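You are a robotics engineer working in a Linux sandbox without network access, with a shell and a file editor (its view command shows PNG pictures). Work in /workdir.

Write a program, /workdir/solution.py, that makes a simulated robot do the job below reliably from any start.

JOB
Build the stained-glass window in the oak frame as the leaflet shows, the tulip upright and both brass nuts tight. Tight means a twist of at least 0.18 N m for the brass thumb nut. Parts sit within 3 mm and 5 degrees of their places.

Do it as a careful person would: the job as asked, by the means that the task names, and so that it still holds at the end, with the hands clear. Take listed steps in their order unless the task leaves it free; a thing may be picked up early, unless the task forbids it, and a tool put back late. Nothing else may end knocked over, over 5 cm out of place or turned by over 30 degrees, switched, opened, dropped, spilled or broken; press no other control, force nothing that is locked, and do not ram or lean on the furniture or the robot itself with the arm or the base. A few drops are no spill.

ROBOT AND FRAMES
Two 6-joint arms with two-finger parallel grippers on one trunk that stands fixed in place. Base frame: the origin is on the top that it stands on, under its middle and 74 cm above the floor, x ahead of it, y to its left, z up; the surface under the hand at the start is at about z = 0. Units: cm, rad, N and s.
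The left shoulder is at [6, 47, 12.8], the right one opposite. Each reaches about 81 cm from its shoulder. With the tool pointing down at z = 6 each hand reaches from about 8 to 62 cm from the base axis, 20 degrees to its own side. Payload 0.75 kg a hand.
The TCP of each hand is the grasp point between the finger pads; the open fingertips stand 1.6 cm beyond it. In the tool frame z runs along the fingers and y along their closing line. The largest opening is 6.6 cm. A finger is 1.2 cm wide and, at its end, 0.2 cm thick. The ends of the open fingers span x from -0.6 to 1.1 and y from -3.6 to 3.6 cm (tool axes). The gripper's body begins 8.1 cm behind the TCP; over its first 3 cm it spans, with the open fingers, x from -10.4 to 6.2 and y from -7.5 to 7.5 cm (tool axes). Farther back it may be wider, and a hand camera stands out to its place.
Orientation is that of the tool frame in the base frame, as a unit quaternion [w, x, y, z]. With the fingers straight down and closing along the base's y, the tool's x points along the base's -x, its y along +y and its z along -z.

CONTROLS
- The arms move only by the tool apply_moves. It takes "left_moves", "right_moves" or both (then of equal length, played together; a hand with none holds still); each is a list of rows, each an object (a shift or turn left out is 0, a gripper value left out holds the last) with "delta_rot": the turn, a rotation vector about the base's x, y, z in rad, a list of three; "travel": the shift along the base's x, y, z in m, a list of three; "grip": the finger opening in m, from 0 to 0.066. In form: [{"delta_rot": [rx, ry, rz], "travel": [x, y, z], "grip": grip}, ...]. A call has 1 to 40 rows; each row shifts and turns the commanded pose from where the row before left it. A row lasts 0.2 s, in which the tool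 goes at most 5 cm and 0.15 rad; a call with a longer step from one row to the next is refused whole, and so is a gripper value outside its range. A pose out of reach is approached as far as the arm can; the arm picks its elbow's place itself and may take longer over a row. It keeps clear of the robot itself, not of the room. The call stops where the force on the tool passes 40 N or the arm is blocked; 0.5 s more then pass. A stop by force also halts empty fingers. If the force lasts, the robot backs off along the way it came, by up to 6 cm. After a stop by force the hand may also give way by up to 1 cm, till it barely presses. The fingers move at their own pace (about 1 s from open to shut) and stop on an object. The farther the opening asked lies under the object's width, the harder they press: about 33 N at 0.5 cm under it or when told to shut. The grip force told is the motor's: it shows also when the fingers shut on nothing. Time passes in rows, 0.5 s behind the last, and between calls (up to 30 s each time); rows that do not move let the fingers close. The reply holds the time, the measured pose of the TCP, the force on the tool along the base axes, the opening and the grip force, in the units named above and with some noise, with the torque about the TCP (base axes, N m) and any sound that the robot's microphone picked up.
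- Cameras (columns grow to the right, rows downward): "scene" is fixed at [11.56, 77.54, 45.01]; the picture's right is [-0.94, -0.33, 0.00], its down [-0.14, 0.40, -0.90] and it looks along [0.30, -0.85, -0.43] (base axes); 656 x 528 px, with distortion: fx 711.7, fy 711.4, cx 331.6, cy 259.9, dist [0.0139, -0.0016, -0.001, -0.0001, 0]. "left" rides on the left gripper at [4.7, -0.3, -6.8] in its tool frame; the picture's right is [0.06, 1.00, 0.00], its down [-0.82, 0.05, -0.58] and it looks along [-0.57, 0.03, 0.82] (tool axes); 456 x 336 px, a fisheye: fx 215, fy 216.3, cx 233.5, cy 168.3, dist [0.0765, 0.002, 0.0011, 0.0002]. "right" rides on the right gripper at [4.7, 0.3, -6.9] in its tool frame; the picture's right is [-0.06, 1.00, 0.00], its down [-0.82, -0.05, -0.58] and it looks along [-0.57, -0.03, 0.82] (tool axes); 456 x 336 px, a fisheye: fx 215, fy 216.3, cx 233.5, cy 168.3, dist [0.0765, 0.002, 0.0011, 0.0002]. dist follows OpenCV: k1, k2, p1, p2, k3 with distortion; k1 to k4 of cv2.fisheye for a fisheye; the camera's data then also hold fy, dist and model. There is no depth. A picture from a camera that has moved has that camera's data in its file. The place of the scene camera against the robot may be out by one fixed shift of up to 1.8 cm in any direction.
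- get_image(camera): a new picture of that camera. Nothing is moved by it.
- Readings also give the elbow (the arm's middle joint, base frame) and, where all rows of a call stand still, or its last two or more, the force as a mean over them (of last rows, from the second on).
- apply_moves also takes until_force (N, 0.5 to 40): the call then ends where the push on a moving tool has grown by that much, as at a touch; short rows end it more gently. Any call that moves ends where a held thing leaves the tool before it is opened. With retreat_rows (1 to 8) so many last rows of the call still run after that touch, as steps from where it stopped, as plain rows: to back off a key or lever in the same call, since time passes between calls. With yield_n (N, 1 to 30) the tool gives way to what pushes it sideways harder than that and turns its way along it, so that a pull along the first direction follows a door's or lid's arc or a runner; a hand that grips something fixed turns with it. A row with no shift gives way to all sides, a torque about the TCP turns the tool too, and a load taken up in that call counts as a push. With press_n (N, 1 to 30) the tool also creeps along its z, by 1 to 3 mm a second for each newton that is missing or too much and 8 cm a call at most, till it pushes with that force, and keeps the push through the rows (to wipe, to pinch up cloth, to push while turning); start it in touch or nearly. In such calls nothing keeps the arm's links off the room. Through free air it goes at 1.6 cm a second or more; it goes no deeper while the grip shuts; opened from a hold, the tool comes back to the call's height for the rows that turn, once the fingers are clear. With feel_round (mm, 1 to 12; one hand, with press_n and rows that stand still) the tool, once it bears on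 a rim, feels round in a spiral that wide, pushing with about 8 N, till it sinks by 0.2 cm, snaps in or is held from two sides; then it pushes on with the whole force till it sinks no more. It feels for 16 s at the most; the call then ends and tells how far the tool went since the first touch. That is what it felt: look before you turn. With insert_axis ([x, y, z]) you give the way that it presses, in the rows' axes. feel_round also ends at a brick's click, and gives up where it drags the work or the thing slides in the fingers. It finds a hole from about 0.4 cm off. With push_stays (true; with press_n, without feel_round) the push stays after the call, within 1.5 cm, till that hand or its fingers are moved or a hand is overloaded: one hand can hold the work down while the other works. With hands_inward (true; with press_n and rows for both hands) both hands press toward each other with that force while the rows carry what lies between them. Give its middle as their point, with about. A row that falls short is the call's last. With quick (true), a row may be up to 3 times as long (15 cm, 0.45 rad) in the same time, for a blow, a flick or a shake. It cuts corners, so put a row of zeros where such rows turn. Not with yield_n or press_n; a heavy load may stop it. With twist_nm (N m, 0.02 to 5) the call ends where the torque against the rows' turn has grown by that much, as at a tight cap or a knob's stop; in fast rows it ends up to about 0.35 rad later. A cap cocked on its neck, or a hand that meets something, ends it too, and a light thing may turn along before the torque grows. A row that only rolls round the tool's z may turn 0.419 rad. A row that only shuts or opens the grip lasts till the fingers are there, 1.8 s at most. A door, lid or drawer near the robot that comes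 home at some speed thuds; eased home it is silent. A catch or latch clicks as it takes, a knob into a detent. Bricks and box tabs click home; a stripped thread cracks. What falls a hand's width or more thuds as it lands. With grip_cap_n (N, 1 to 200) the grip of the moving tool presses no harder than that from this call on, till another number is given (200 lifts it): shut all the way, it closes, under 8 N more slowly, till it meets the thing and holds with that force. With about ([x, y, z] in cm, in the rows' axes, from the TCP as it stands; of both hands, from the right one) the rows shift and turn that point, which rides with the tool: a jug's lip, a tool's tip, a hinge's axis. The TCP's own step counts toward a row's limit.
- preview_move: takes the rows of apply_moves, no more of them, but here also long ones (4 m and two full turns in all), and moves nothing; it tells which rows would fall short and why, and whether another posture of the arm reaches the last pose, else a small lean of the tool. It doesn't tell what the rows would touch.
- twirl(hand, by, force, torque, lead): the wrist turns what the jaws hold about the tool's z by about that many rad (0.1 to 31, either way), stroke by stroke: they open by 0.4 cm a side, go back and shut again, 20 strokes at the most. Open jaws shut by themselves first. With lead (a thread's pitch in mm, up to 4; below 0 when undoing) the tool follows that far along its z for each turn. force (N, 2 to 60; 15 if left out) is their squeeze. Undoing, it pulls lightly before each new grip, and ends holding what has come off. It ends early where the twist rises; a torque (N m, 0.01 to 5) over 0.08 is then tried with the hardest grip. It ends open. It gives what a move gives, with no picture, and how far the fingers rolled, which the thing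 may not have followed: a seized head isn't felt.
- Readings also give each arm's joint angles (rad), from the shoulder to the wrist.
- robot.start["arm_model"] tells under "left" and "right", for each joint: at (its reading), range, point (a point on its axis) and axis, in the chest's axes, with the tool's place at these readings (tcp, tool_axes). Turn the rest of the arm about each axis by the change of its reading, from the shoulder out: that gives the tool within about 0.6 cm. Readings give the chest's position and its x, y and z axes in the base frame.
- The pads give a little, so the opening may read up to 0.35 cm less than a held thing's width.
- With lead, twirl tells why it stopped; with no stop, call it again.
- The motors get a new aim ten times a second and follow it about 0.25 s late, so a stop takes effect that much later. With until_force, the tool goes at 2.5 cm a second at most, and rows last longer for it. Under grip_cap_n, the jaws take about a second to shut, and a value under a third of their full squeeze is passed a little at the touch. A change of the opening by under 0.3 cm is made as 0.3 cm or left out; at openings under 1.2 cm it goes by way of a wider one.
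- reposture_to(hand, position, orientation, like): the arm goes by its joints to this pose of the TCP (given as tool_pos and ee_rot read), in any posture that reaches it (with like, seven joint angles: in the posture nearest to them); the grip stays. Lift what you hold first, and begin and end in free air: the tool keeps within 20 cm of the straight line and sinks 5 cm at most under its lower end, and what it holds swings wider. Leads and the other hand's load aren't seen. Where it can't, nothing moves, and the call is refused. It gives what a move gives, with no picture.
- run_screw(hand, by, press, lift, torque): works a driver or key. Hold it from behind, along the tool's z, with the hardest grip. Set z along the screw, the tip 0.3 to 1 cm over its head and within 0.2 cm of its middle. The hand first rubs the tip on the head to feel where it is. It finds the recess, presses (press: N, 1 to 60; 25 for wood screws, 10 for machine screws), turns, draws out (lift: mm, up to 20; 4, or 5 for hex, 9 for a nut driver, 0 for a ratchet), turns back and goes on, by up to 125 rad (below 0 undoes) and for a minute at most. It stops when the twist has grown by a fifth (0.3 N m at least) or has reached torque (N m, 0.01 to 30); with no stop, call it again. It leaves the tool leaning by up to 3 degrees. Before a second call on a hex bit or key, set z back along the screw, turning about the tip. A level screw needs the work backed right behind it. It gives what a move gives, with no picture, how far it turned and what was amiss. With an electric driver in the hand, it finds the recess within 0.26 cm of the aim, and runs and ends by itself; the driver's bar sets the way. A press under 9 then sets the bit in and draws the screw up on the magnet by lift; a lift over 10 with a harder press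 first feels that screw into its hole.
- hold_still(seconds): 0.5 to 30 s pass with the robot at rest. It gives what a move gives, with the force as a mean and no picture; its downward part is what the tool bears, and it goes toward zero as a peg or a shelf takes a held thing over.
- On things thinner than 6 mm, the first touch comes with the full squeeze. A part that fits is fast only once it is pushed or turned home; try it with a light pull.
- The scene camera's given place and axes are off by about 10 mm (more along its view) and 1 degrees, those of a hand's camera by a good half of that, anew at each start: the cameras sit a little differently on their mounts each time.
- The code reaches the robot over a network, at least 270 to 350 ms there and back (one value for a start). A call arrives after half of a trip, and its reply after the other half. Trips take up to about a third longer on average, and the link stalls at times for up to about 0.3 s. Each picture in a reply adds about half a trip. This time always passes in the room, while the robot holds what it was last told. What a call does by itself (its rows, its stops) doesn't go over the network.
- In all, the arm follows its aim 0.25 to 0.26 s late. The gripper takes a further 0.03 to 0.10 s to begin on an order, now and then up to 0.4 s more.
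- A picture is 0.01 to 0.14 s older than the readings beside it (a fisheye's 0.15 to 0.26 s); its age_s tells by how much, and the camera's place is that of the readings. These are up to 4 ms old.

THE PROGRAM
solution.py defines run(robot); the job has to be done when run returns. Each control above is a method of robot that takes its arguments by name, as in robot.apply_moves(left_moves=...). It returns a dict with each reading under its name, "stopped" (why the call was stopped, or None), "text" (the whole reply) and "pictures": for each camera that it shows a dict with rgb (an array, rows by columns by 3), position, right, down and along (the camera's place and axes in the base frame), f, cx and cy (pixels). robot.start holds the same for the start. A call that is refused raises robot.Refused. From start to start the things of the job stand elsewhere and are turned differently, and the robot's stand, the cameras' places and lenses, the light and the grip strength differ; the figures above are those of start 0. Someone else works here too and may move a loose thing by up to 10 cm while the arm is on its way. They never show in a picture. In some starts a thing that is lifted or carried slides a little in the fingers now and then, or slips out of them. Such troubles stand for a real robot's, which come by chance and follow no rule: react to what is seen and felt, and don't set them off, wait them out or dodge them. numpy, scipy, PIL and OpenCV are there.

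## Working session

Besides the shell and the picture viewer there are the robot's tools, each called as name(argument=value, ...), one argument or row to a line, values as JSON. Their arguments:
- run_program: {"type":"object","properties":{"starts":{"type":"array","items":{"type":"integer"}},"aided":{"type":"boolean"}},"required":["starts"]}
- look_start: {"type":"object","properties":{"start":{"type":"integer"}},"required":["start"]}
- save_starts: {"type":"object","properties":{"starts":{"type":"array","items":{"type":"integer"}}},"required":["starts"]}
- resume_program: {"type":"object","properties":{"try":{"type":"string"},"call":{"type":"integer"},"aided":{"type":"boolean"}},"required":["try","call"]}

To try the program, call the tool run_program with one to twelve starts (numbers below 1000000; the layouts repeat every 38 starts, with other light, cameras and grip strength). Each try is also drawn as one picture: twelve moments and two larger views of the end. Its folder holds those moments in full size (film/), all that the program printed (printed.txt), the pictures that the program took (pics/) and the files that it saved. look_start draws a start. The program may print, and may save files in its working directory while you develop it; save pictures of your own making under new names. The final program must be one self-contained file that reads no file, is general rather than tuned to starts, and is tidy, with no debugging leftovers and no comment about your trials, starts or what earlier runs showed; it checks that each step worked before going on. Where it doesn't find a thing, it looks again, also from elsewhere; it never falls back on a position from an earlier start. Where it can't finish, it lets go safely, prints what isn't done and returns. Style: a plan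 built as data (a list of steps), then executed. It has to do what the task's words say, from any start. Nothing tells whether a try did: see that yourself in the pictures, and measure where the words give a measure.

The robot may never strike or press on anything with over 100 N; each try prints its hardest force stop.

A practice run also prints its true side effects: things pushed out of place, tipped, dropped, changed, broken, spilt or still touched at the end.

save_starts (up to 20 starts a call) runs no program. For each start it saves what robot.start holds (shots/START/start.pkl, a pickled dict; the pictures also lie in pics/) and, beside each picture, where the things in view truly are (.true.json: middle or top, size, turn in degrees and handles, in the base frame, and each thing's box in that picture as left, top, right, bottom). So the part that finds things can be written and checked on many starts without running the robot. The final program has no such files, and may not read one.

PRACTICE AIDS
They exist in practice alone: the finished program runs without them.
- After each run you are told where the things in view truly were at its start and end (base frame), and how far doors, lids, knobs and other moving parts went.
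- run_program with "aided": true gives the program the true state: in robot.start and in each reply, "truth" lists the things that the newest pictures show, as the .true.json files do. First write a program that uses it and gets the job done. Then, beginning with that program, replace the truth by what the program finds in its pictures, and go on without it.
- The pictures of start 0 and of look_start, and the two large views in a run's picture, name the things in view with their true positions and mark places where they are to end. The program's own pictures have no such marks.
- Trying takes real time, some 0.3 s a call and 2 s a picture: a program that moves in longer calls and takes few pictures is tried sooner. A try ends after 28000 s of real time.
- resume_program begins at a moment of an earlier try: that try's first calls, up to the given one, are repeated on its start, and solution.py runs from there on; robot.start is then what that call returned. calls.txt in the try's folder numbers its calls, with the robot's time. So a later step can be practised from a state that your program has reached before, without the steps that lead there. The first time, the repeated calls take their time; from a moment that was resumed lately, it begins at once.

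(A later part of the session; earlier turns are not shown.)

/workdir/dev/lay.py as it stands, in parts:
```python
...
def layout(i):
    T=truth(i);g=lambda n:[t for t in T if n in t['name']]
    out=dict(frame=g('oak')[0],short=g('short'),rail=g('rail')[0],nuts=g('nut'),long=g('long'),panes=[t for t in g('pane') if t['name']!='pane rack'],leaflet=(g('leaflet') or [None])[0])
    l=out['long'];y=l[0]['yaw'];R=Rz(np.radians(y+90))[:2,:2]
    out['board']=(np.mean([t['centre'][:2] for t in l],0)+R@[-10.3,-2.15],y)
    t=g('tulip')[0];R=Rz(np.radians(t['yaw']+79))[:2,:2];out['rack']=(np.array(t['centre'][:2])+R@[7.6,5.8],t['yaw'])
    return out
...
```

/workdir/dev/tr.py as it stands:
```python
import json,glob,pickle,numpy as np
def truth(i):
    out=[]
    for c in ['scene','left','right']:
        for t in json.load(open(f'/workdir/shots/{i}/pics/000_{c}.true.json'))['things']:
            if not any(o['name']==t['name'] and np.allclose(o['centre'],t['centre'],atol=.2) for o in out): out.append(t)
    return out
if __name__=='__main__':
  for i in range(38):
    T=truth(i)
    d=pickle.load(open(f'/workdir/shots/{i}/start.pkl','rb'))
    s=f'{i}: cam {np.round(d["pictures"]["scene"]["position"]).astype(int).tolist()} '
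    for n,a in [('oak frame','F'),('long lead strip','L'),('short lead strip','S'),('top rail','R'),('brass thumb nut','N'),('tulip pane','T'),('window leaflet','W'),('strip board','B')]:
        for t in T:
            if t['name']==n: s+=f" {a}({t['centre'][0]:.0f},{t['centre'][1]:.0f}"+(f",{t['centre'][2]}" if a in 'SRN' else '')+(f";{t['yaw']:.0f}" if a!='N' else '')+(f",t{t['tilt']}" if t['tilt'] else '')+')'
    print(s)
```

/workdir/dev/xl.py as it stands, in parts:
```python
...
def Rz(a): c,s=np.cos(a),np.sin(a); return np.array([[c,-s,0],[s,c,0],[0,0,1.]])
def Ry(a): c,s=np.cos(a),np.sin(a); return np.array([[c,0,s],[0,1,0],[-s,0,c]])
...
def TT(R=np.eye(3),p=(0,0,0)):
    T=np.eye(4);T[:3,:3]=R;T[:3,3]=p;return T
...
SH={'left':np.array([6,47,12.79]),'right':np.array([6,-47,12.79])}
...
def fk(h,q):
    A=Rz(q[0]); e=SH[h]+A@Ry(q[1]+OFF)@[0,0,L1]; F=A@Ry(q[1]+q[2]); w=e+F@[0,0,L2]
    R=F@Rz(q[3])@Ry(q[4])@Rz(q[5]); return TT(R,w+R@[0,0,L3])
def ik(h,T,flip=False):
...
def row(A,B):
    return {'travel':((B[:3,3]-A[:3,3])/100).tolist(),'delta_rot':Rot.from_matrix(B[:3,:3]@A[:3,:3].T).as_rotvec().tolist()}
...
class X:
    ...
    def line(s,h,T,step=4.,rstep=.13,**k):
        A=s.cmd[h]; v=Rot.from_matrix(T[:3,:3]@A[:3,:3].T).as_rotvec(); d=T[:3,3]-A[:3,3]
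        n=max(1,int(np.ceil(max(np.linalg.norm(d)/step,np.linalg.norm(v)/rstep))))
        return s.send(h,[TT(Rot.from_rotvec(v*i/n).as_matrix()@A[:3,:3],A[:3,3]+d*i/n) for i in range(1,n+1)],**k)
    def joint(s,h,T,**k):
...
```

View /workdir/tmp/s.png

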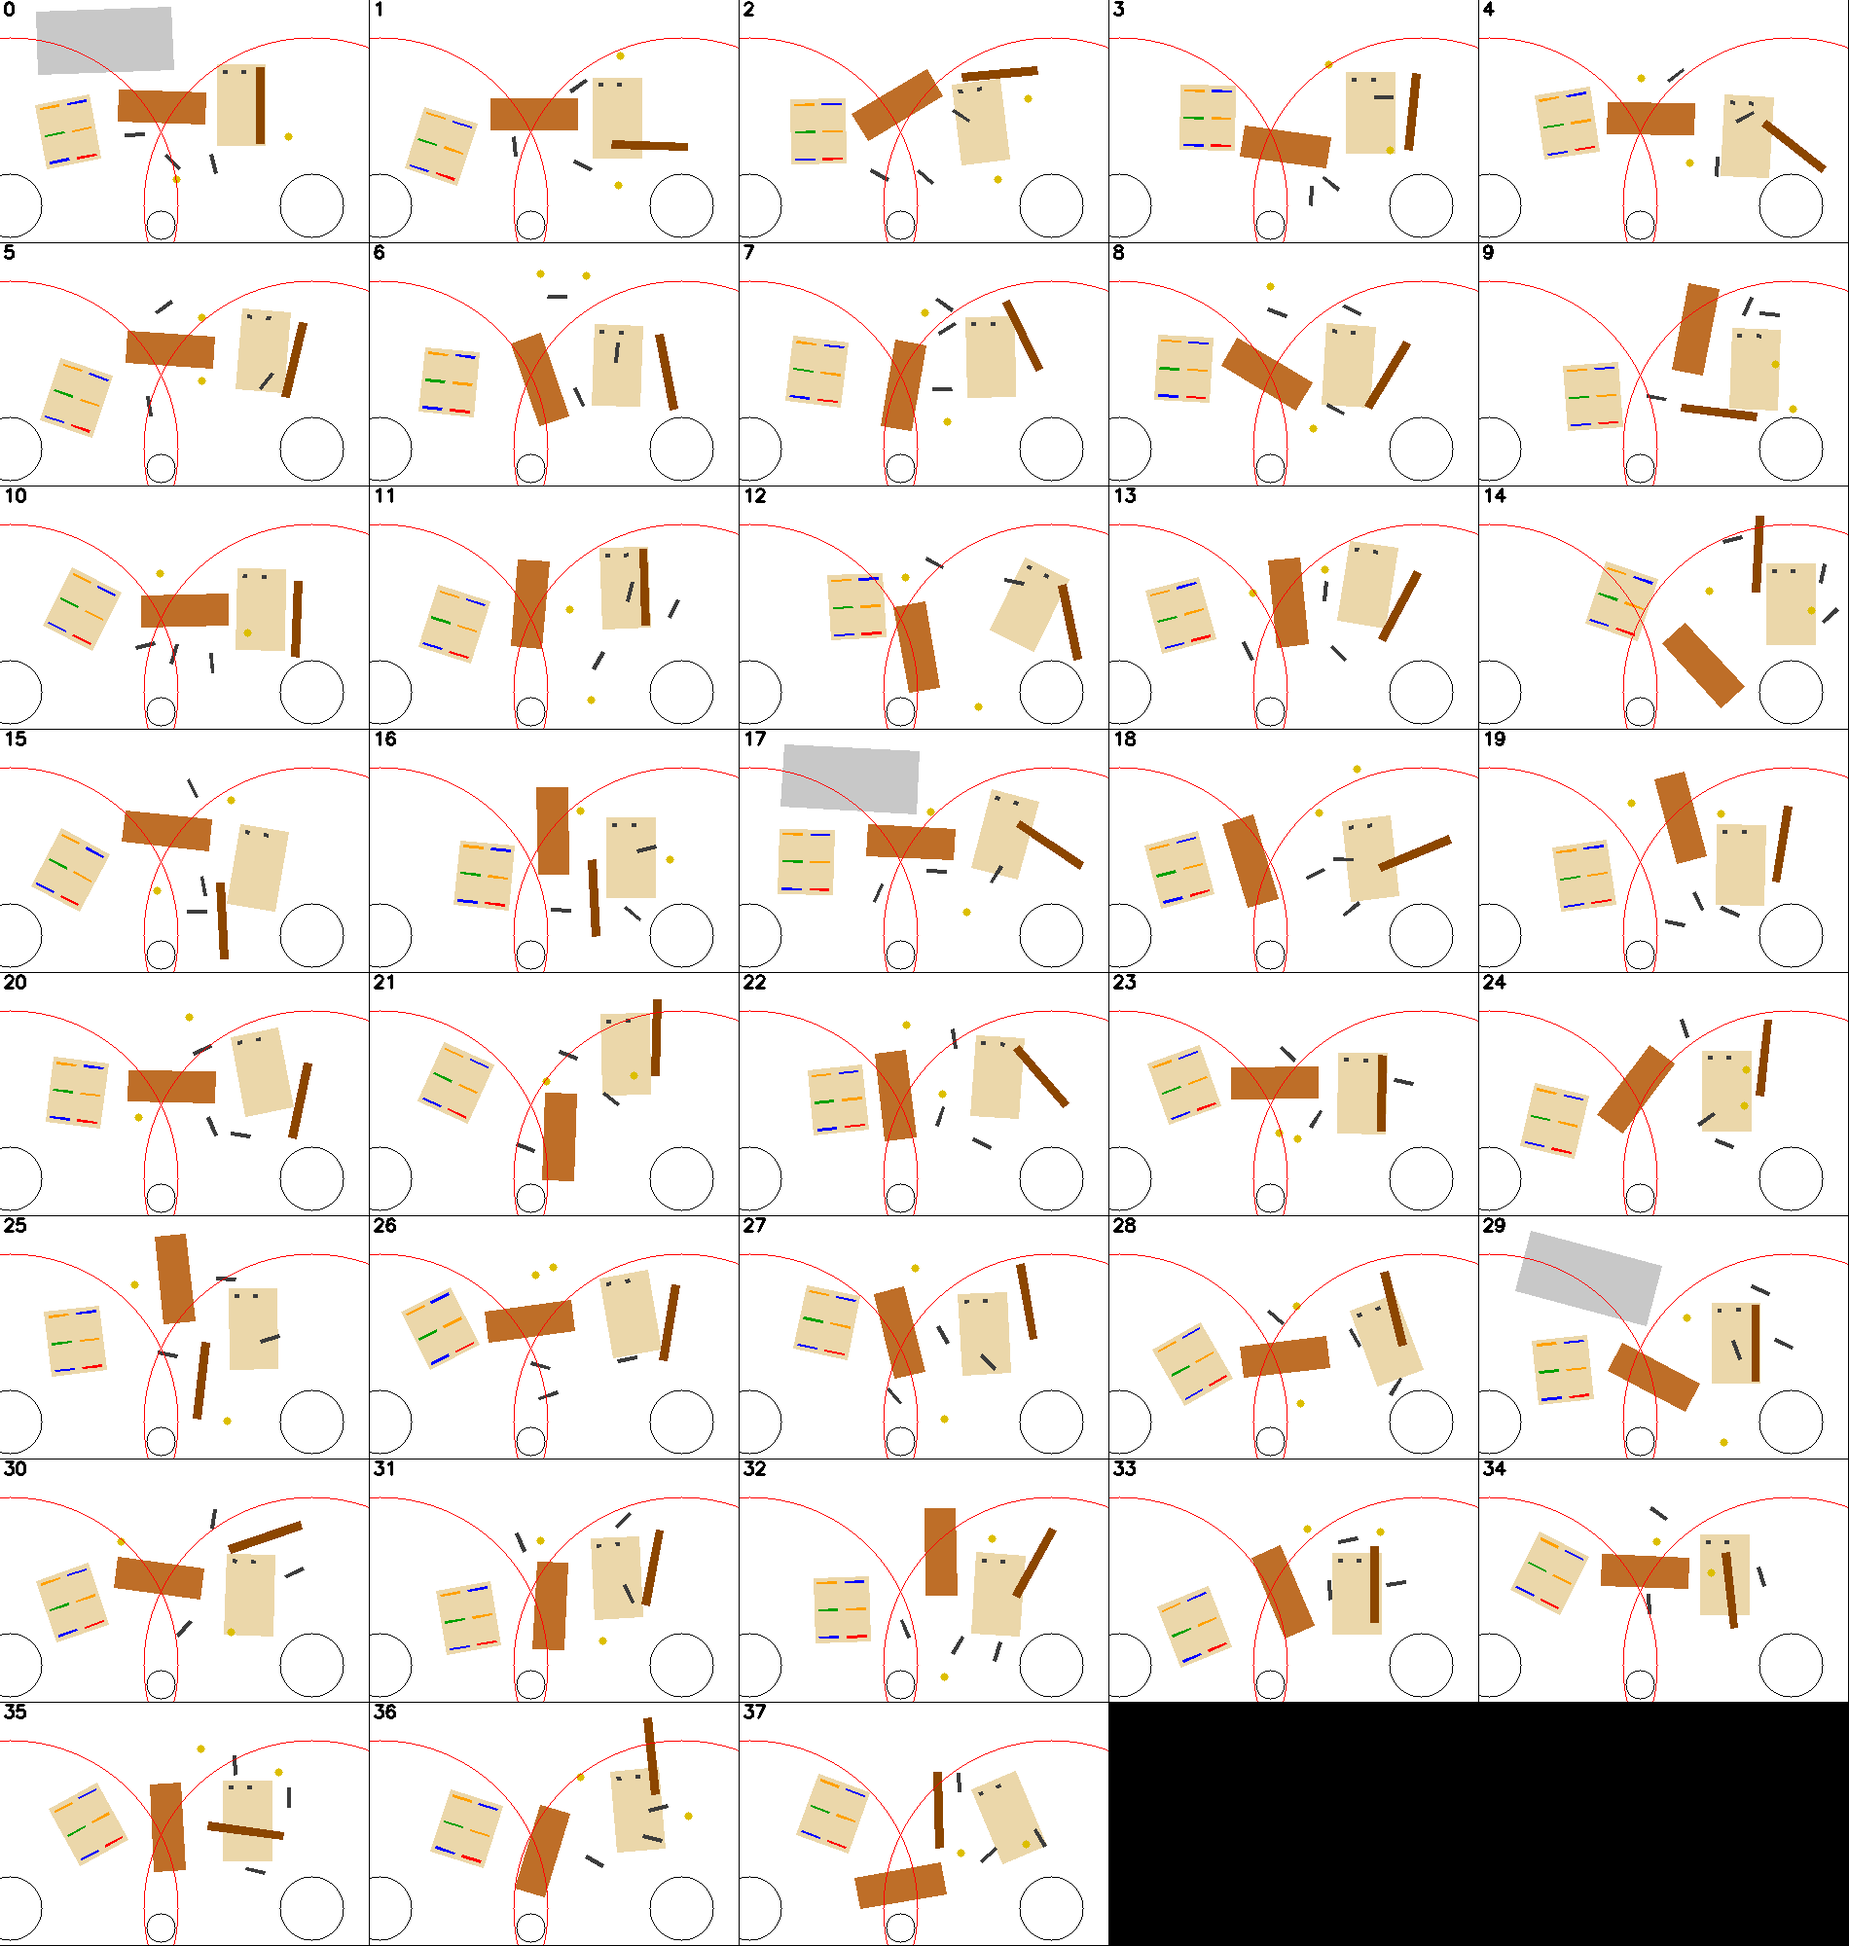

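```bash
cd /workdir
cat > solution.py <<'E'
import sys; sys.path.insert(0,'/workdir/dev')
from xl import *
D=np.radians
def at(p,yaw,lean=0,roll=0): return TT(Rz(D(yaw))@Ry(np.pi-D(lean))@Rz(D(roll)),p)
def run(robot):
    x=X(robot); n=int(os.getcwd().split('start')[-1]); t0=time.time(); print('begin',t0)
    rng=np.random.default_rng(n); out=[]
    for h in SH:
        T=x.cmd[h].copy();T[2,3]=29;x.line(h,T)
    for p,yaw,lean in ([30,35,31],-20,15),([40,22,33],-50,45):
        x.joint('left',at(p,yaw,lean));x.joint('right',at([p[0],-p[1],p[2]],-yaw,lean))
        q0={h:ik(h,x.cmd[h]) for h in SH};q=dict(q0)
        for i in range(9):
            tgt={h:q0[h]+rng.uniform(-1,1,6)*[.03,.03,.03,.08,.06,.08] for h in SH};a=dict(q)
            m=[1,4,8][i%3]
            for k in range(1,m+1):
                rows={}
                for h in SH:
                    q[h]=a[h]+(tgt[h]-a[h])*k/m;T=fk(h,q[h]);r=row(x.cmd[h],T);x.cmd[h]=T
                    rows[h+'_moves']=[{kk:(np.array(v)/2).tolist() for kk,v in r.items()}]*2
                r=robot.apply_moves(**rows);out.append((dict(q),{k:v for k,v in r.items() if k not in('truth','pictures')}))
            r=robot.apply_moves(left_moves=[{}],right_moves=[{}]);out.append((dict(q),{k:v for k,v in r.items() if k not in('truth','pictures')}))
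    pickle.dump(out,open('fr.pkl','wb'))
    print('end',time.time()-t0)
E
```

```text
(no output)
```

run_program(
  starts=[0,1,2,3,4,5,6,7,8,10,11,13],
  aided=true,
)

```text
start 0: the program ran to its end; ended at 126 s after 102 calls; force stops 0; side effects: none; picture: runs/007_start0/film.png
truly, at the start (base frame, cm): oak frame middle [36.8, -0.4, 11.0], turned -92.0 degrees; long lead strip middle [47.7, -19.9, 10.0], turned -90.0 degrees; long lead strip middle [47.7, -25.8, 10.0], turned -90.0 degrees; short lead strip middle [28.1, 8.2, 0.6], turned 92.0 degrees; short lead strip middle [19.1, -16.3, 0.6], turned -165.0 degrees; short lead strip middle [19.7, -3.6, 0.6], turned 44.0 degrees; blue pane middle [38.2, 26.2, 4.6], turned -79.0 degrees; leaf pane middle [28.3, 33.1, 4.6], turned -79.0 degrees; blue pane middle [20.0, 31.6, 4.6], turned -79.0 degrees; amber pane middle [29.9, 24.7, 4.6], turned -79.0 degrees; tulip pane middle [21.5, 23.1, 4.6], turned -79.0 degrees; amber pane middle [36.7, 34.7, 4.6], turned -79.0 degrees; top rail middle [37.4, -31.0, 1.8], turned 0.0 degrees; brass thumb nut middle [27.7, -39.6, 1.5], turned 78.0 degrees; brass thumb nut middle [14.2, -4.8, 1.5], turned 6.0 degrees; window leaflet middle [57.4, 17.5, 13.3], turned -88.0 degrees
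truly, at the end (base frame, cm): oak frame middle [36.8, -0.4, 11.0], turned -92.0 degrees; long lead strip middle [47.7, -19.9, 10.0], turned -90.0 degrees; long lead strip middle [47.7, -25.8, 10.0], turned -90.0 degrees; short lead strip middle [28.1, 8.2, 0.6], turned 92.0 degrees; short lead strip middle [19.1, -16.3, 0.6], turned -165.0 degrees; short lead strip middle [19.7, -3.6, 0.6], turned 44.0 degrees; blue pane middle [38.2, 26.2, 4.6], turned -79.0 degrees; leaf pane middle [28.3, 33.1, 4.6], turned -79.0 degrees; blue pane middle [20.0, 31.6, 4.6], turned -79.0 degrees; amber pane middle [29.9, 24.7, 4.6], turned -79.0 degrees; tulip pane middle [21.5, 23.1, 4.6], turned -79.0 degrees; amber pane middle [36.7, 34.7, 4.6], turned -79.0 degrees; top rail middle [37.4, -31.0, 1.8], turned 0.0 degrees; brass thumb nut middle [27.7, -39.6, 1.5], turned 78.0 degrees; brass thumb nut middle [14.2, -4.8, 1.5], turned 6.0 degrees; window leaflet middle [57.4, 17.5, 13.3], turned -88.0 degrees
begin 1798297200.8806531
end 202.66344237327576

start 1: the program ran to its end; ended at 126 s after 102 calls; force stops 0; side effects: none; picture: runs/007_start1/film.png
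truly, at the start (base frame, cm): oak frame middle [34.5, -1.0, 11.0], turned -90.0 degrees; long lead strip middle [43.7, -21.8, 10.0], turned -90.0 degrees; long lead strip middle [43.7, -27.7, 10.0], turned -90.0 degrees; short lead strip middle [43.4, -14.8, 0.6], turned 125.0 degrees; short lead strip middle [24.4, 5.0, 0.6], turned 8.0 degrees; short lead strip middle [18.6, -16.1, 0.6], turned 64.0 degrees; blue pane middle [31.4, 21.4, 4.6], turned -108.0 degrees; leaf pane middle [25.9, 32.2, 4.6], turned -108.0 degrees; blue pane middle [17.8, 34.8, 4.6], turned -108.0 degrees; amber pane middle [23.3, 24.0, 4.6], turned -108.0 degrees; tulip pane middle [15.2, 26.6, 4.6], turned -108.0 degrees; amber pane middle [34.0, 29.6, 4.6], turned -108.0 degrees; top rail middle [24.8, -37.1, 1.6], turned -92.0 degrees; brass thumb nut middle [52.6, -27.9, 1.5], turned -9.0 degrees; brass thumb nut middle [12.3, -27.4, 1.5], turned 174.0 degrees; strip board middle [33.5, -27.0, 1.9], turned -90.0 degrees
truly, at the end (base frame, cm): oak frame middle [34.5, -1.0, 11.0], turned -90.0 degrees; long lead strip middle [43.7, -21.8, 10.0], turned -90.0 degrees; long lead strip middle [43.7, -27.7, 10.0], turned -90.0 degrees; short lead strip middle [43.4, -14.8, 0.6], turned 125.0 degrees; short lead strip middle [24.4, 5.0, 0.6], turned 8.0 degrees; short lead strip middle [18.6, -16.1, 0.6], turned 64.0 degrees; blue pane middle [31.4, 21.4, 4.6], turned -108.0 degrees; leaf pane middle [25.9, 32.2, 4.6], turned -108.0 degrees; blue pane middle [17.8, 34.8, 4.6], turned -108.0 degrees; amber pane middle [23.3, 24.0, 4.6], turned -108.0 degrees; tulip pane middle [15.2, 26.6, 4.6], turned -108.0 degrees; amber pane middle [34.0, 29.6, 4.6], turned -108.0 degrees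; top rail middle [24.8, -37.1, 1.6], turned -92.0 degrees; brass thumb nut middle [52.6, -27.9, 1.5], turned -9.0 degrees; brass thumb nut middle [12.3, -27.4, 1.5], turned 174.0 degrees; window leaflet middle [56.5, 18.5, 13.3], turned -83.0 degrees
begin 1798297245.7353659
end 185.68290328979492

start 2: the program ran to its end; ended at 124 s after 102 calls; force stops 0; side effects: none; picture: runs/007_start2/film.png
truly, at the start (base frame, cm): oak frame middle [37.4, 1.0, 11.0], turned 121.0 degrees; long lead strip middle [41.7, -18.6, 10.0], turned -83.0 degrees; long lead strip middle [42.4, -24.5, 10.0], turned -83.0 degrees; short lead strip middle [15.0, -7.7, 0.6], turned -133.0 degrees; short lead strip middle [15.6, 6.6, 0.6], turned -119.0 degrees; short lead strip middle [34.1, -18.9, 1.4], turned -124.0 degrees; blue pane middle [37.7, 21.4, 4.6], turned -89.0 degrees; leaf pane middle [29.0, 29.8, 4.6], turned -89.0 degrees; blue pane middle [20.5, 29.6, 4.6], turned -89.0 degrees; amber pane middle [29.2, 21.2, 4.6], turned -89.0 degrees; tulip pane middle [20.7, 21.1, 4.6], turned -89.0 degrees; amber pane middle [37.5, 30.0, 4.6], turned -89.0 degrees; top rail middle [47.2, -30.9, 1.0], turned -85.0 degrees; brass thumb nut middle [39.4, -39.6, 1.5], turned 128.0 degrees; brass thumb nut middle [14.3, -30.4, 1.5], turned 50.0 degrees; strip board middle [32.1, -25.0, 1.9], turned -83.0 degrees
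truly, at the end (base frame, cm): oak frame middle [37.4, 1.0, 11.0], turned 121.0 degrees; long lead strip middle [41.7, -18.6, 10.0], turned -83.0 degrees; long lead strip middle [42.4, -24.5, 10.0], turned -83.0 degrees; short lead strip middle [15.0, -7.7, 0.6], turned -133.0 degrees; short lead strip middle [15.6, 6.6, 0.6], turned -119.0 degrees; short lead strip middle [34.1, -18.9, 1.4], turned -124.0 degrees; blue pane middle [37.7, 21.4, 4.6], turned -89.0 degrees; leaf pane middle [29.0, 29.8, 4.6], turned -89.0 degrees; blue pane middle [20.5, 29.6, 4.6], turned -89.0 degrees; amber pane middle [29.2, 21.2, 4.6], turned -89.0 degrees; tulip pane middle [20.7, 21.1, 4.6], turned -89.0 degrees; amber pane middle [37.5, 30.0, 4.6], turned -89.0 degrees; top rail middle [47.2, -30.9, 1.0], turned -85.0 degrees; brass thumb nut middle [39.4, -39.6, 1.5], turned 128.0 degrees; brass thumb nut middle [14.3, -30.4, 1.5], turned 50.0 degrees; window leaflet middle [60.9, 26.0, 13.3], turned -90.0 degrees
begin 1798297297.689478
end 171.02665901184082

start 3: the program crashed; ended at 2 s after 2 calls; force stops 0; side effects: none; picture: runs/007_start3/film.png
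truly, at the start (base frame, cm): oak frame middle [24.4, -4.7, 11.0], turned -98.0 degrees; long lead strip middle [45.3, -26.1, 10.0], turned -90.0 degrees; long lead strip middle [45.3, -32.0, 10.0], turned -90.0 degrees; short lead strip middle [9.2, -12.7, 0.6], turned 178.0 degrees; short lead strip middle [39.8, -35.3, 1.4], turned -90.0 degrees; short lead strip middle [13.0, -18.8, 0.6], turned -130.0 degrees; blue pane middle [41.8, 15.1, 4.6], turned -91.0 degrees; leaf pane middle [33.4, 23.9, 4.6], turned -91.0 degrees; blue pane middle [24.9, 24.0, 4.6], turned -91.0 degrees; amber pane middle [33.3, 15.3, 4.6], turned -91.0 degrees; tulip pane middle [24.8, 15.4, 4.6], turned -91.0 degrees; amber pane middle [41.9, 23.7, 4.6], turned -91.0 degrees; top rail middle [35.3, -44.2, 1.0], turned -6.0 degrees; brass thumb nut middle [23.3, -37.2, 2.3], turned 160.0 degrees; brass thumb nut middle [50.1, -18.1, 1.5], turned -178.0 degrees; pane rack middle [33.3, 19.6, 1.0], turned -91.0 degrees
truly, at the end (base frame, cm): oak frame middle [24.4, -4.7, 11.0], turned -98.0 degrees; long lead strip middle [45.3, -26.1, 10.0], turned -90.0 degrees; long lead strip middle [45.3, -32.0, 10.0], turned -90.0 degrees; short lead strip middle [9.2, -12.7, 0.6], turned 178.0 degrees; short lead strip middle [39.8, -35.3, 1.4], turned -90.0 degrees; short lead strip middle [13.0, -18.8, 0.6], turned -130.0 degrees; blue pane middle [41.8, 15.1, 4.6], turned -91.0 degrees; leaf pane middle [33.4, 23.9, 4.6], turned -91.0 degrees; blue pane middle [24.9, 24.0, 4.6], turned -91.0 degrees; amber pane middle [33.3, 15.3, 4.6], turned -91.0 degrees; tulip pane middle [24.8, 15.4, 4.6], turned -91.0 degrees; amber pane middle [41.9, 23.7, 4.6], turned -91.0 degrees; top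 rail middle [35.3, -44.2, 1.0], turned -6.0 degrees; brass thumb nut middle [23.3, -37.2, 2.3], turned 160.0 degrees; brass thumb nut middle [50.1, -18.1, 1.5], turned -178.0 degrees; pane rack middle [33.3, 19.6, 1.0], turned -91.0 degrees
begin 1798297201.7352936
Traceback (most recent call last):
  File "solution.py", line 11, in run
    x.joint('left',at(p,yaw,lean));x.joint('right',at([p[0],-p[1],p[2]],-yaw,lean))
    ~~~~~~~^^^^^^^^^^^^^^^^^^^^^^^
  File "/workdir/dev/xl.py", line 60, in joint
    P=[fk(h,a+(b-a)*i/n) for i in range(n+1)]
               ~^~
TypeError: unsupported operand type(s) for -: 'float' and 'NoneType'

start 4: the program ran to its end; ended at 135 s after 102 calls; force stops 0; side effects: none; picture: runs/007_start4/film.png
truly, at the start (base frame, cm): oak frame middle [33.2, -3.3, 11.0], turned 89.0 degrees; long lead strip middle [38.2, -28.7, 10.0], turned -93.0 degrees; long lead strip middle [37.9, -34.6, 10.0], turned -93.0 degrees; short lead strip middle [46.6, -11.1, 0.6], turned -53.0 degrees; short lead strip middle [33.7, -32.7, 1.4], turned 118.0 degrees; short lead strip middle [18.3, -23.9, 0.5], turned 178.0 degrees; blue pane middle [40.7, 19.9, 4.6], turned -81.0 degrees; leaf pane middle [30.9, 27.0, 4.6], turned -81.0 degrees; blue pane middle [22.5, 25.7, 4.6], turned -81.0 degrees; amber pane middle [32.3, 18.5, 4.6], turned -81.0 degrees; tulip pane middle [23.9, 17.2, 4.6], turned -81.0 degrees; amber pane middle [39.3, 28.4, 4.6], turned -81.0 degrees; top rail middle [24.5, -47.9, 1.4], turned 52.0 degrees; brass thumb nut middle [19.4, -15.4, 1.5], turned -87.0 degrees; brass thumb nut middle [45.7, -0.2, 1.5], turned -47.0 degrees; pane rack middle [31.6, 22.8, 1.0], turned -81.0 degrees
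truly, at the end (base frame, cm): oak frame middle [33.2, -3.3, 11.0], turned 89.0 degrees; long lead strip middle [38.2, -28.7, 10.0], turned -93.0 degrees; long lead strip middle [37.9, -34.6, 10.0], turned -93.0 degrees; short lead strip middle [46.6, -11.1, 0.6], turned -53.0 degrees; short lead strip middle [33.7, -32.7, 1.4], turned 118.0 degrees; short lead strip middle [18.3, -23.9, 0.5], turned 178.0 degrees; blue pane middle [40.7, 19.9, 4.6], turned -81.0 degrees; leaf pane middle [30.9, 27.0, 4.6], turned -81.0 degrees; blue pane middle [22.5, 25.7, 4.6], turned -81.0 degrees; amber pane middle [32.3, 18.5, 4.6], turned -81.0 degrees; tulip pane middle [23.9, 17.2, 4.6], turned -81.0 degrees; amber pane middle [39.3, 28.4, 4.6], turned -81.0 degrees; top rail middle [24.5, -47.9, 1.4], turned 52.0 degrees; brass thumb nut middle [19.4, -15.4, 1.5], turned -87.0 degrees; brass thumb nut middle [45.7, -0.2, 1.5], turned -47.0 degrees; window leaflet middle [56.8, 29.8, 13.3], turned -90.0 degrees
begin 1798297303.7960594
end 181.1711232662201

start 5: the program ran to its end; ended at 129 s after 102 calls; force stops 0; side effects: none; picture: runs/007_start5/film.png
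truly, at the start (base frame, cm): oak frame middle [37.0, -2.9, 11.0], turned -94.0 degrees; long lead strip middle [47.3, -27.6, 10.0], turned -95.0 degrees; long lead strip middle [46.8, -33.5, 10.0], turned -95.0 degrees; short lead strip middle [19.4, 3.6, 0.6], turned 8.0 degrees; short lead strip middle [27.2, -32.8, 1.4], turned 141.0 degrees; short lead strip middle [50.2, -0.9, 0.6], turned 125.0 degrees; blue pane middle [28.5, 19.4, 4.6], turned -109.0 degrees; leaf pane middle [23.4, 30.4, 4.6], turned -109.0 degrees; blue pane middle [15.3, 33.2, 4.6], turned -109.0 degrees; amber pane middle [20.5, 22.2, 4.6], turned -109.0 degrees; tulip pane middle [12.5, 25.1, 4.6], turned -109.0 degrees; amber pane middle [31.4, 27.5, 4.6], turned -109.0 degrees; top rail middle [33.8, -41.5, 1.4], turned -13.0 degrees; brass thumb nut middle [27.3, -12.7, 1.5], turned -150.0 degrees; brass thumb nut middle [47.0, -12.7, 1.5], turned 79.0 degrees; strip board middle [36.7, -32.0, 1.9], turned -95.0 degrees
truly, at the end (base frame, cm): oak frame middle [37.0, -2.9, 11.0], turned -94.0 degrees; long lead strip middle [47.3, -27.6, 10.0], turned -95.0 degrees; long lead strip middle [46.8, -33.5, 10.0], turned -95.0 degrees; short lead strip middle [19.4, 3.6, 0.6], turned 8.0 degrees; short lead strip middle [27.2, -32.8, 1.4], turned 141.0 degrees; short lead strip middle [50.2, -0.9, 0.6], turned 125.0 degrees; blue pane middle [28.5, 19.4, 4.6], turned -109.0 degrees; leaf pane middle [23.4, 30.4, 4.6], turned -109.0 degrees; blue pane middle [15.3, 33.2, 4.6], turned -109.0 degrees; amber pane middle [20.5, 22.2, 4.6], turned -109.0 degrees; tulip pane middle [12.5, 25.1, 4.6], turned -109.0 degrees; amber pane middle [31.4, 27.5, 4.6], turned -109.0 degrees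; top rail middle [33.8, -41.5, 1.4], turned -13.0 degrees; brass thumb nut middle [27.3, -12.7, 1.5], turned -150.0 degrees; brass thumb nut middle [47.0, -12.7, 1.5], turned 79.0 degrees; window leaflet middle [56.9, 28.7, 13.3], turned -90.0 degrees
begin 1798297247.2962685
end 191.24931979179382

start 6: the program ran to its end; ended at 135 s after 102 calls; force stops 0; side effects: none; picture: runs/007_start6/film.png
truly, at the start (base frame, cm): oak frame middle [27.7, -3.0, 11.0], turned 19.0 degrees; long lead strip middle [42.5, -22.2, 10.0], turned -92.0 degrees; long lead strip middle [42.3, -28.1, 10.0], turned -92.0 degrees; short lead strip middle [53.4, -8.3, 0.6], turned -91.0 degrees; short lead strip middle [22.3, -15.1, 0.6], turned -155.0 degrees; short lead strip middle [36.1, -26.9, 1.4], turned -6.0 degrees; blue pane middle [34.9, 20.4, 4.6], turned -96.0 degrees; leaf pane middle [27.3, 29.8, 4.6], turned -96.0 degrees; blue pane middle [18.8, 30.7, 4.6], turned -96.0 degrees; amber pane middle [26.4, 21.3, 4.6], turned -96.0 degrees; tulip pane middle [17.9, 22.1, 4.6], turned -96.0 degrees; amber pane middle [35.7, 28.9, 4.6], turned -96.0 degrees; top rail middle [30.1, -42.2, 1.0], turned -169.0 degrees; brass thumb nut middle [59.9, -17.3, 1.5], turned 20.0 degrees; brass thumb nut middle [60.6, -2.9, 1.5], turned 144.0 degrees; strip board middle [32.1, -27.0, 1.9], turned -92.0 degrees
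truly, at the end (base frame, cm): oak frame middle [27.7, -3.0, 11.0], turned 19.0 degrees; long lead strip middle [42.5, -22.2, 10.0], turned -92.0 degrees; long lead strip middle [42.3, -28.1, 10.0], turned -92.0 degrees; short lead strip middle [53.4, -8.3, 0.6], turned -91.0 degrees; short lead strip middle [22.3, -15.1, 0.6], turned -155.0 degrees; short lead strip middle [36.1, -26.9, 1.4], turned -6.0 degrees; blue pane middle [34.9, 20.4, 4.6], turned -96.0 degrees; leaf pane middle [27.3, 29.8, 4.6], turned -96.0 degrees; blue pane middle [18.8, 30.7, 4.6], turned -96.0 degrees; amber pane middle [26.4, 21.3, 4.6], turned -96.0 degrees; tulip pane middle [17.9, 22.1, 4.6], turned -96.0 degrees; amber pane middle [35.7, 28.9, 4.6], turned -96.0 degrees; top rail middle [30.1, -42.2, 1.0], turned -169.0 degrees; brass thumb nut middle [59.9, -17.3, 1.5], turned 20.0 degrees; brass thumb nut middle [60.6, -2.9, 1.5], turned 144.0 degrees; window leaflet middle [59.4, 24.6, 13.3], turned -92.0 degrees
begin 1798297201.4927444
end 216.55097007751465

start 7: the program ran to its end; ended at 126 s after 102 calls; force stops 0; side effects: none; picture: runs/007_start7/film.png
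truly, at the start (base frame, cm): oak frame middle [25.8, -0.9, 11.0], turned -10.0 degrees; long lead strip middle [45.0, -22.8, 10.0], turned -89.0 degrees; long lead strip middle [45.0, -28.7, 10.0], turned -89.0 degrees; short lead strip middle [51.0, -13.6, 0.6], turned -127.0 degrees; short lead strip middle [43.6, -14.5, 0.6], turned -58.0 degrees; short lead strip middle [24.7, -12.9, 0.6], turned -88.0 degrees; blue pane middle [38.0, 20.7, 4.6], turned -97.0 degrees; leaf pane middle [30.6, 30.3, 4.6], turned -97.0 degrees; blue pane middle [22.2, 31.4, 4.6], turned -97.0 degrees; amber pane middle [29.5, 21.8, 4.6], turned -97.0 degrees; tulip pane middle [21.1, 22.8, 4.6], turned -97.0 degrees; amber pane middle [39.0, 29.3, 4.6], turned -97.0 degrees; top rail middle [41.4, -38.0, 1.5], turned 26.0 degrees; brass thumb nut middle [14.6, -14.5, 1.5], turned 16.0 degrees; brass thumb nut middle [48.5, -7.6, 1.5], turned -159.0 degrees; pane rack middle [30.1, 26.0, 1.0], turned -97.0 degrees
truly, at the end (base frame, cm): oak frame middle [25.8, -0.9, 11.0], turned -10.0 degrees; long lead strip middle [45.0, -22.8, 10.0], turned -89.0 degrees; long lead strip middle [45.0, -28.7, 10.0], turned -89.0 degrees; short lead strip middle [51.0, -13.6, 0.6], turned -127.0 degrees; short lead strip middle [43.6, -14.5, 0.6], turned -58.0 degrees; short lead strip middle [24.7, -12.9, 0.6], turned -88.0 degrees; blue pane middle [38.0, 20.7, 4.6], turned -97.0 degrees; leaf pane middle [30.6, 30.3, 4.6], turned -97.0 degrees; blue pane middle [22.2, 31.4, 4.6], turned -97.0 degrees; amber pane middle [29.5, 21.8, 4.6], turned -97.0 degrees; tulip pane middle [21.1, 22.8, 4.6], turned -97.0 degrees; amber pane middle [39.0, 29.3, 4.6], turned -97.0 degrees; top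 rail middle [41.4, -38.0, 1.5], turned 26.0 degrees; brass thumb nut middle [14.6, -14.5, 1.5], turned 16.0 degrees; brass thumb nut middle [48.5, -7.6, 1.5], turned -159.0 degrees; window leaflet middle [58.0, 29.4, 13.3], turned -87.0 degrees
begin 1798297240.1650057
end 194.4331238269806

start 8: the program ran to its end; ended at 130 s after 102 calls; force stops 0; side effects: none; picture: runs/007_start8/film.png
truly, at the start (base frame, cm): oak frame middle [29.4, 1.1, 11.0], turned 59.0 degrees; long lead strip middle [42.7, -19.9, 10.0], turned -94.0 degrees; long lead strip middle [42.3, -25.8, 10.0], turned -94.0 degrees; short lead strip middle [48.5, -2.1, 0.6], turned 69.0 degrees; short lead strip middle [49.3, -25.4, 0.6], turned -116.0 degrees; short lead strip middle [18.4, -20.3, 0.6], turned 61.0 degrees; blue pane middle [39.1, 22.4, 4.6], turned -93.0 degrees; leaf pane middle [31.1, 31.4, 4.6], turned -93.0 degrees; blue pane middle [22.6, 31.8, 4.6], turned -93.0 degrees; amber pane middle [30.7, 22.8, 4.6], turned -93.0 degrees; tulip pane middle [22.2, 23.2, 4.6], turned -93.0 degrees; amber pane middle [39.6, 30.9, 4.6], turned -93.0 degrees; top rail middle [29.1, -36.6, 1.4], turned 149.0 degrees; brass thumb nut middle [56.6, 0.1, 1.5], turned 29.0 degrees; brass thumb nut middle [12.3, -13.2, 1.5], turned 65.0 degrees; strip board middle [32.1, -24.3, 1.9], turned -94.0 degrees
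truly, at the end (base frame, cm): oak frame middle [29.4, 1.1, 11.0], turned 59.0 degrees; long lead strip middle [42.7, -19.9, 10.0], turned -94.0 degrees; long lead strip middle [42.3, -25.8, 10.0], turned -94.0 degrees; short lead strip middle [48.5, -2.1, 0.6], turned 69.0 degrees; short lead strip middle [49.3, -25.4, 0.6], turned -116.0 degrees; short lead strip middle [18.4, -20.3, 0.6], turned 61.0 degrees; blue pane middle [39.1, 22.4, 4.6], turned -93.0 degrees; leaf pane middle [31.1, 31.4, 4.6], turned -93.0 degrees; blue pane middle [22.6, 31.8, 4.6], turned -93.0 degrees; amber pane middle [30.7, 22.8, 4.6], turned -93.0 degrees; tulip pane middle [22.2, 23.2, 4.6], turned -93.0 degrees; amber pane middle [39.6, 30.9, 4.6], turned -93.0 degrees; top rail middle [29.1, -36.6, 1.4], turned 149.0 degrees; brass thumb nut middle [56.6, 0.1, 1.5], turned 29.0 degrees; brass thumb nut middle [12.3, -13.2, 1.5], turned 65.0 degrees; window leaflet middle [60.7, 27.5, 13.3], turned -90.0 degrees
begin 1798297293.6641939
end 178.52416396141052

start 10: the program ran to its end; ended at 128 s after 102 calls; force stops 0; side effects: none; picture: runs/007_start10/film.png
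truly, at the start (base frame, cm): oak frame middle [31.5, -7.4, 11.0], turned -89.0 degrees; long lead strip middle [42.3, -26.2, 10.0], turned -91.0 degrees; long lead strip middle [42.1, -32.1, 10.0], turned -91.0 degrees; short lead strip middle [18.0, -4.1, 0.6], turned -16.0 degrees; short lead strip middle [20.7, 4.8, 0.6], turned 104.0 degrees; short lead strip middle [15.1, -15.8, 0.6], turned 5.0 degrees; blue pane middle [37.5, 17.0, 4.6], turned -117.0 degrees; leaf pane middle [33.9, 28.5, 4.6], turned -117.0 degrees; blue pane middle [26.4, 32.4, 4.6], turned -117.0 degrees; amber pane middle [30.0, 20.9, 4.6], turned -117.0 degrees; tulip pane middle [22.4, 24.7, 4.6], turned -117.0 degrees; amber pane middle [41.5, 24.6, 4.6], turned -117.0 degrees; top rail middle [28.9, -42.3, 1.0], turned 178.0 degrees; brass thumb nut middle [42.9, 0.3, 1.5], turned -103.0 degrees; brass thumb nut middle [24.5, -26.9, 2.3], turned 34.0 degrees; strip board middle [31.9, -31.2, 1.9], turned -91.0 degrees
truly, at the end (base frame, cm): oak frame middle [31.5, -7.4, 11.0], turned -89.0 degrees; long lead strip middle [42.3, -26.2, 10.0], turned -91.0 degrees; long lead strip middle [42.1, -32.1, 10.0], turned -91.0 degrees; short lead strip middle [18.0, -4.1, 0.6], turned -16.0 degrees; short lead strip middle [20.7, 4.8, 0.6], turned 104.0 degrees; short lead strip middle [15.1, -15.8, 0.6], turned 5.0 degrees; blue pane middle [37.5, 17.0, 4.6], turned -117.0 degrees; leaf pane middle [33.9, 28.5, 4.6], turned -117.0 degrees; blue pane middle [26.4, 32.4, 4.6], turned -117.0 degrees; amber pane middle [30.0, 20.9, 4.6], turned -117.0 degrees; tulip pane middle [22.4, 24.7, 4.6], turned -117.0 degrees; amber pane middle [41.5, 24.6, 4.6], turned -117.0 degrees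; top rail middle [28.9, -42.3, 1.0], turned 178.0 degrees; brass thumb nut middle [42.9, 0.3, 1.5], turned -103.0 degrees; brass thumb nut middle [24.5, -26.9, 2.3], turned 34.0 degrees; window leaflet middle [60.2, 17.2, 13.3], turned -92.0 degrees
begin 1798297201.4526076
end 206.19376850128174

start 11: the program crashed; ended at 3 s after 2 calls; force stops 0; side effects: none; picture: runs/007_start11/film.png
truly, at the start (base frame, cm): oak frame middle [33.5, 0.2, 11.0], turned 175.0 degrees; long lead strip middle [48.7, -23.9, 10.0], turned -88.0 degrees; long lead strip middle [48.8, -29.8, 10.0], turned -88.0 degrees; short lead strip middle [37.4, -30.9, 1.4], turned -15.0 degrees; short lead strip middle [15.9, -21.1, 0.6], turned 149.0 degrees; short lead strip middle [32.1, -44.5, 0.6], turned 152.0 degrees; blue pane middle [34.0, 17.2, 4.6], turned -108.0 degrees; leaf pane middle [28.5, 28.0, 4.6], turned -108.0 degrees; blue pane middle [20.5, 30.6, 4.6], turned -108.0 degrees; amber pane middle [25.9, 19.8, 4.6], turned -108.0 degrees; tulip pane middle [17.8, 22.4, 4.6], turned -108.0 degrees; amber pane middle [36.6, 25.3, 4.6], turned -108.0 degrees; top rail middle [38.8, -35.4, 1.8], turned 2.0 degrees; brass thumb nut middle [3.7, -18.9, 1.5], turned -142.0 degrees; brass thumb nut middle [31.9, -12.1, 1.5], turned 36.0 degrees; strip board middle [38.6, -29.4, 1.9], turned -88.0 degrees
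truly, at the end (base frame, cm): oak frame middle [33.5, 0.2, 11.0], turned 175.0 degrees; long lead strip middle [48.7, -23.9, 10.0], turned -88.0 degrees; long lead strip middle [48.8, -29.8, 10.0], turned -88.0 degrees; short lead strip middle [37.4, -30.9, 1.4], turned -15.0 degrees; short lead strip middle [15.9, -21.1, 0.6], turned 149.0 degrees; short lead strip middle [32.1, -44.5, 0.6], turned 152.0 degrees; blue pane middle [34.0, 17.2, 4.6], turned -108.0 degrees; leaf pane middle [28.5, 28.0, 4.6], turned -108.0 degrees; blue pane middle [20.5, 30.6, 4.6], turned -108.0 degrees; amber pane middle [25.9, 19.8, 4.6], turned -108.0 degrees; tulip pane middle [17.8, 22.4, 4.6], turned -108.0 degrees; amber pane middle [36.6, 25.3, 4.6], turned -108.0 degrees; top rail middle [38.8, -35.4, 1.8], turned 2.0 degrees; brass thumb nut middle [3.7, -18.9, 1.5], turned -142.0 degrees; brass thumb nut middle [31.9, -12.1, 1.5], turned 36.0 degrees; strip board middle [38.6, -29.4, 1.9], turned -88.0 degrees
begin 1798297244.5252674
Traceback (most recent call last):
  File "solution.py", line 11, in run
    x.joint('left',at(p,yaw,lean));x.joint('right',at([p[0],-p[1],p[2]],-yaw,lean))
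    ~~~~~~~^^^^^^^^^^^^^^^^^^^^^^^
  File "/workdir/dev/xl.py", line 60, in joint
    P=[fk(h,a+(b-a)*i/n) for i in range(n+1)]
               ~^~
TypeError: unsupported operand type(s) for -: 'float' and 'NoneType'

start 13: the program ran to its end; ended at 128 s after 102 calls; force stops 0; side effects: none; picture: runs/007_start13/film.png
truly, at the start (base frame, cm): oak frame middle [34.0, -5.6, 11.0], turned -174.0 degrees; long lead strip middle [50.5, -26.9, 10.0], turned -99.0 degrees; long lead strip middle [49.7, -32.7, 10.0], turned -99.0 degrees; short lead strip middle [18.9, 6.9, 0.6], turned 27.0 degrees; short lead strip middle [18.2, -21.3, 0.6], turned 46.0 degrees; short lead strip middle [37.5, -17.1, 0.6], turned 172.0 degrees; blue pane middle [39.3, 26.1, 4.6], turned -75.0 degrees; leaf pane middle [28.8, 32.1, 4.6], turned -75.0 degrees; blue pane middle [20.6, 29.9, 4.6], turned -75.0 degrees; amber pane middle [31.1, 23.8, 4.6], turned -75.0 degrees; tulip pane middle [22.9, 21.6, 4.6], turned -75.0 degrees; amber pane middle [37.0, 34.4, 4.6], turned -75.0 degrees; top rail middle [32.9, -40.3, 1.4], turned -28.0 degrees; brass thumb nut middle [37.1, 5.5, 1.5], turned -95.0 degrees; brass thumb nut middle [44.3, -16.9, 1.5], turned -69.0 degrees; pane rack middle [30.0, 28.0, 1.0], turned -75.0 degrees
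truly, at the end (base frame, cm): oak frame middle [34.0, -5.6, 11.0], turned -174.0 degrees; long lead strip middle [50.5, -26.9, 10.0], turned -99.0 degrees; long lead strip middle [49.7, -32.7, 10.0], turned -99.0 degrees; short lead strip middle [18.9, 6.9, 0.6], turned 27.0 degrees; short lead strip middle [18.2, -21.3, 0.6], turned 46.0 degrees; short lead strip middle [37.5, -17.1, 0.6], turned 172.0 degrees; blue pane middle [39.3, 26.1, 4.6], turned -75.0 degrees; leaf pane middle [28.8, 32.1, 4.6], turned -75.0 degrees; blue pane middle [20.6, 29.9, 4.6], turned -75.0 degrees; amber pane middle [31.1, 23.8, 4.6], turned -75.0 degrees; tulip pane middle [22.9, 21.6, 4.6], turned -75.0 degrees; amber pane middle [37.0, 34.4, 4.6], turned -75.0 degrees; top rail middle [32.9, -40.3, 1.4], turned -28.0 degrees; brass thumb nut middle [37.1, 5.5, 1.5], turned -95.0 degrees; brass thumb nut middle [44.3, -16.9, 1.5], turned -69.0 degrees; window leaflet middle [55.8, 25.0, 13.3], turned -92.0 degrees
begin 1798297295.2186263
end 174.274729013443
```

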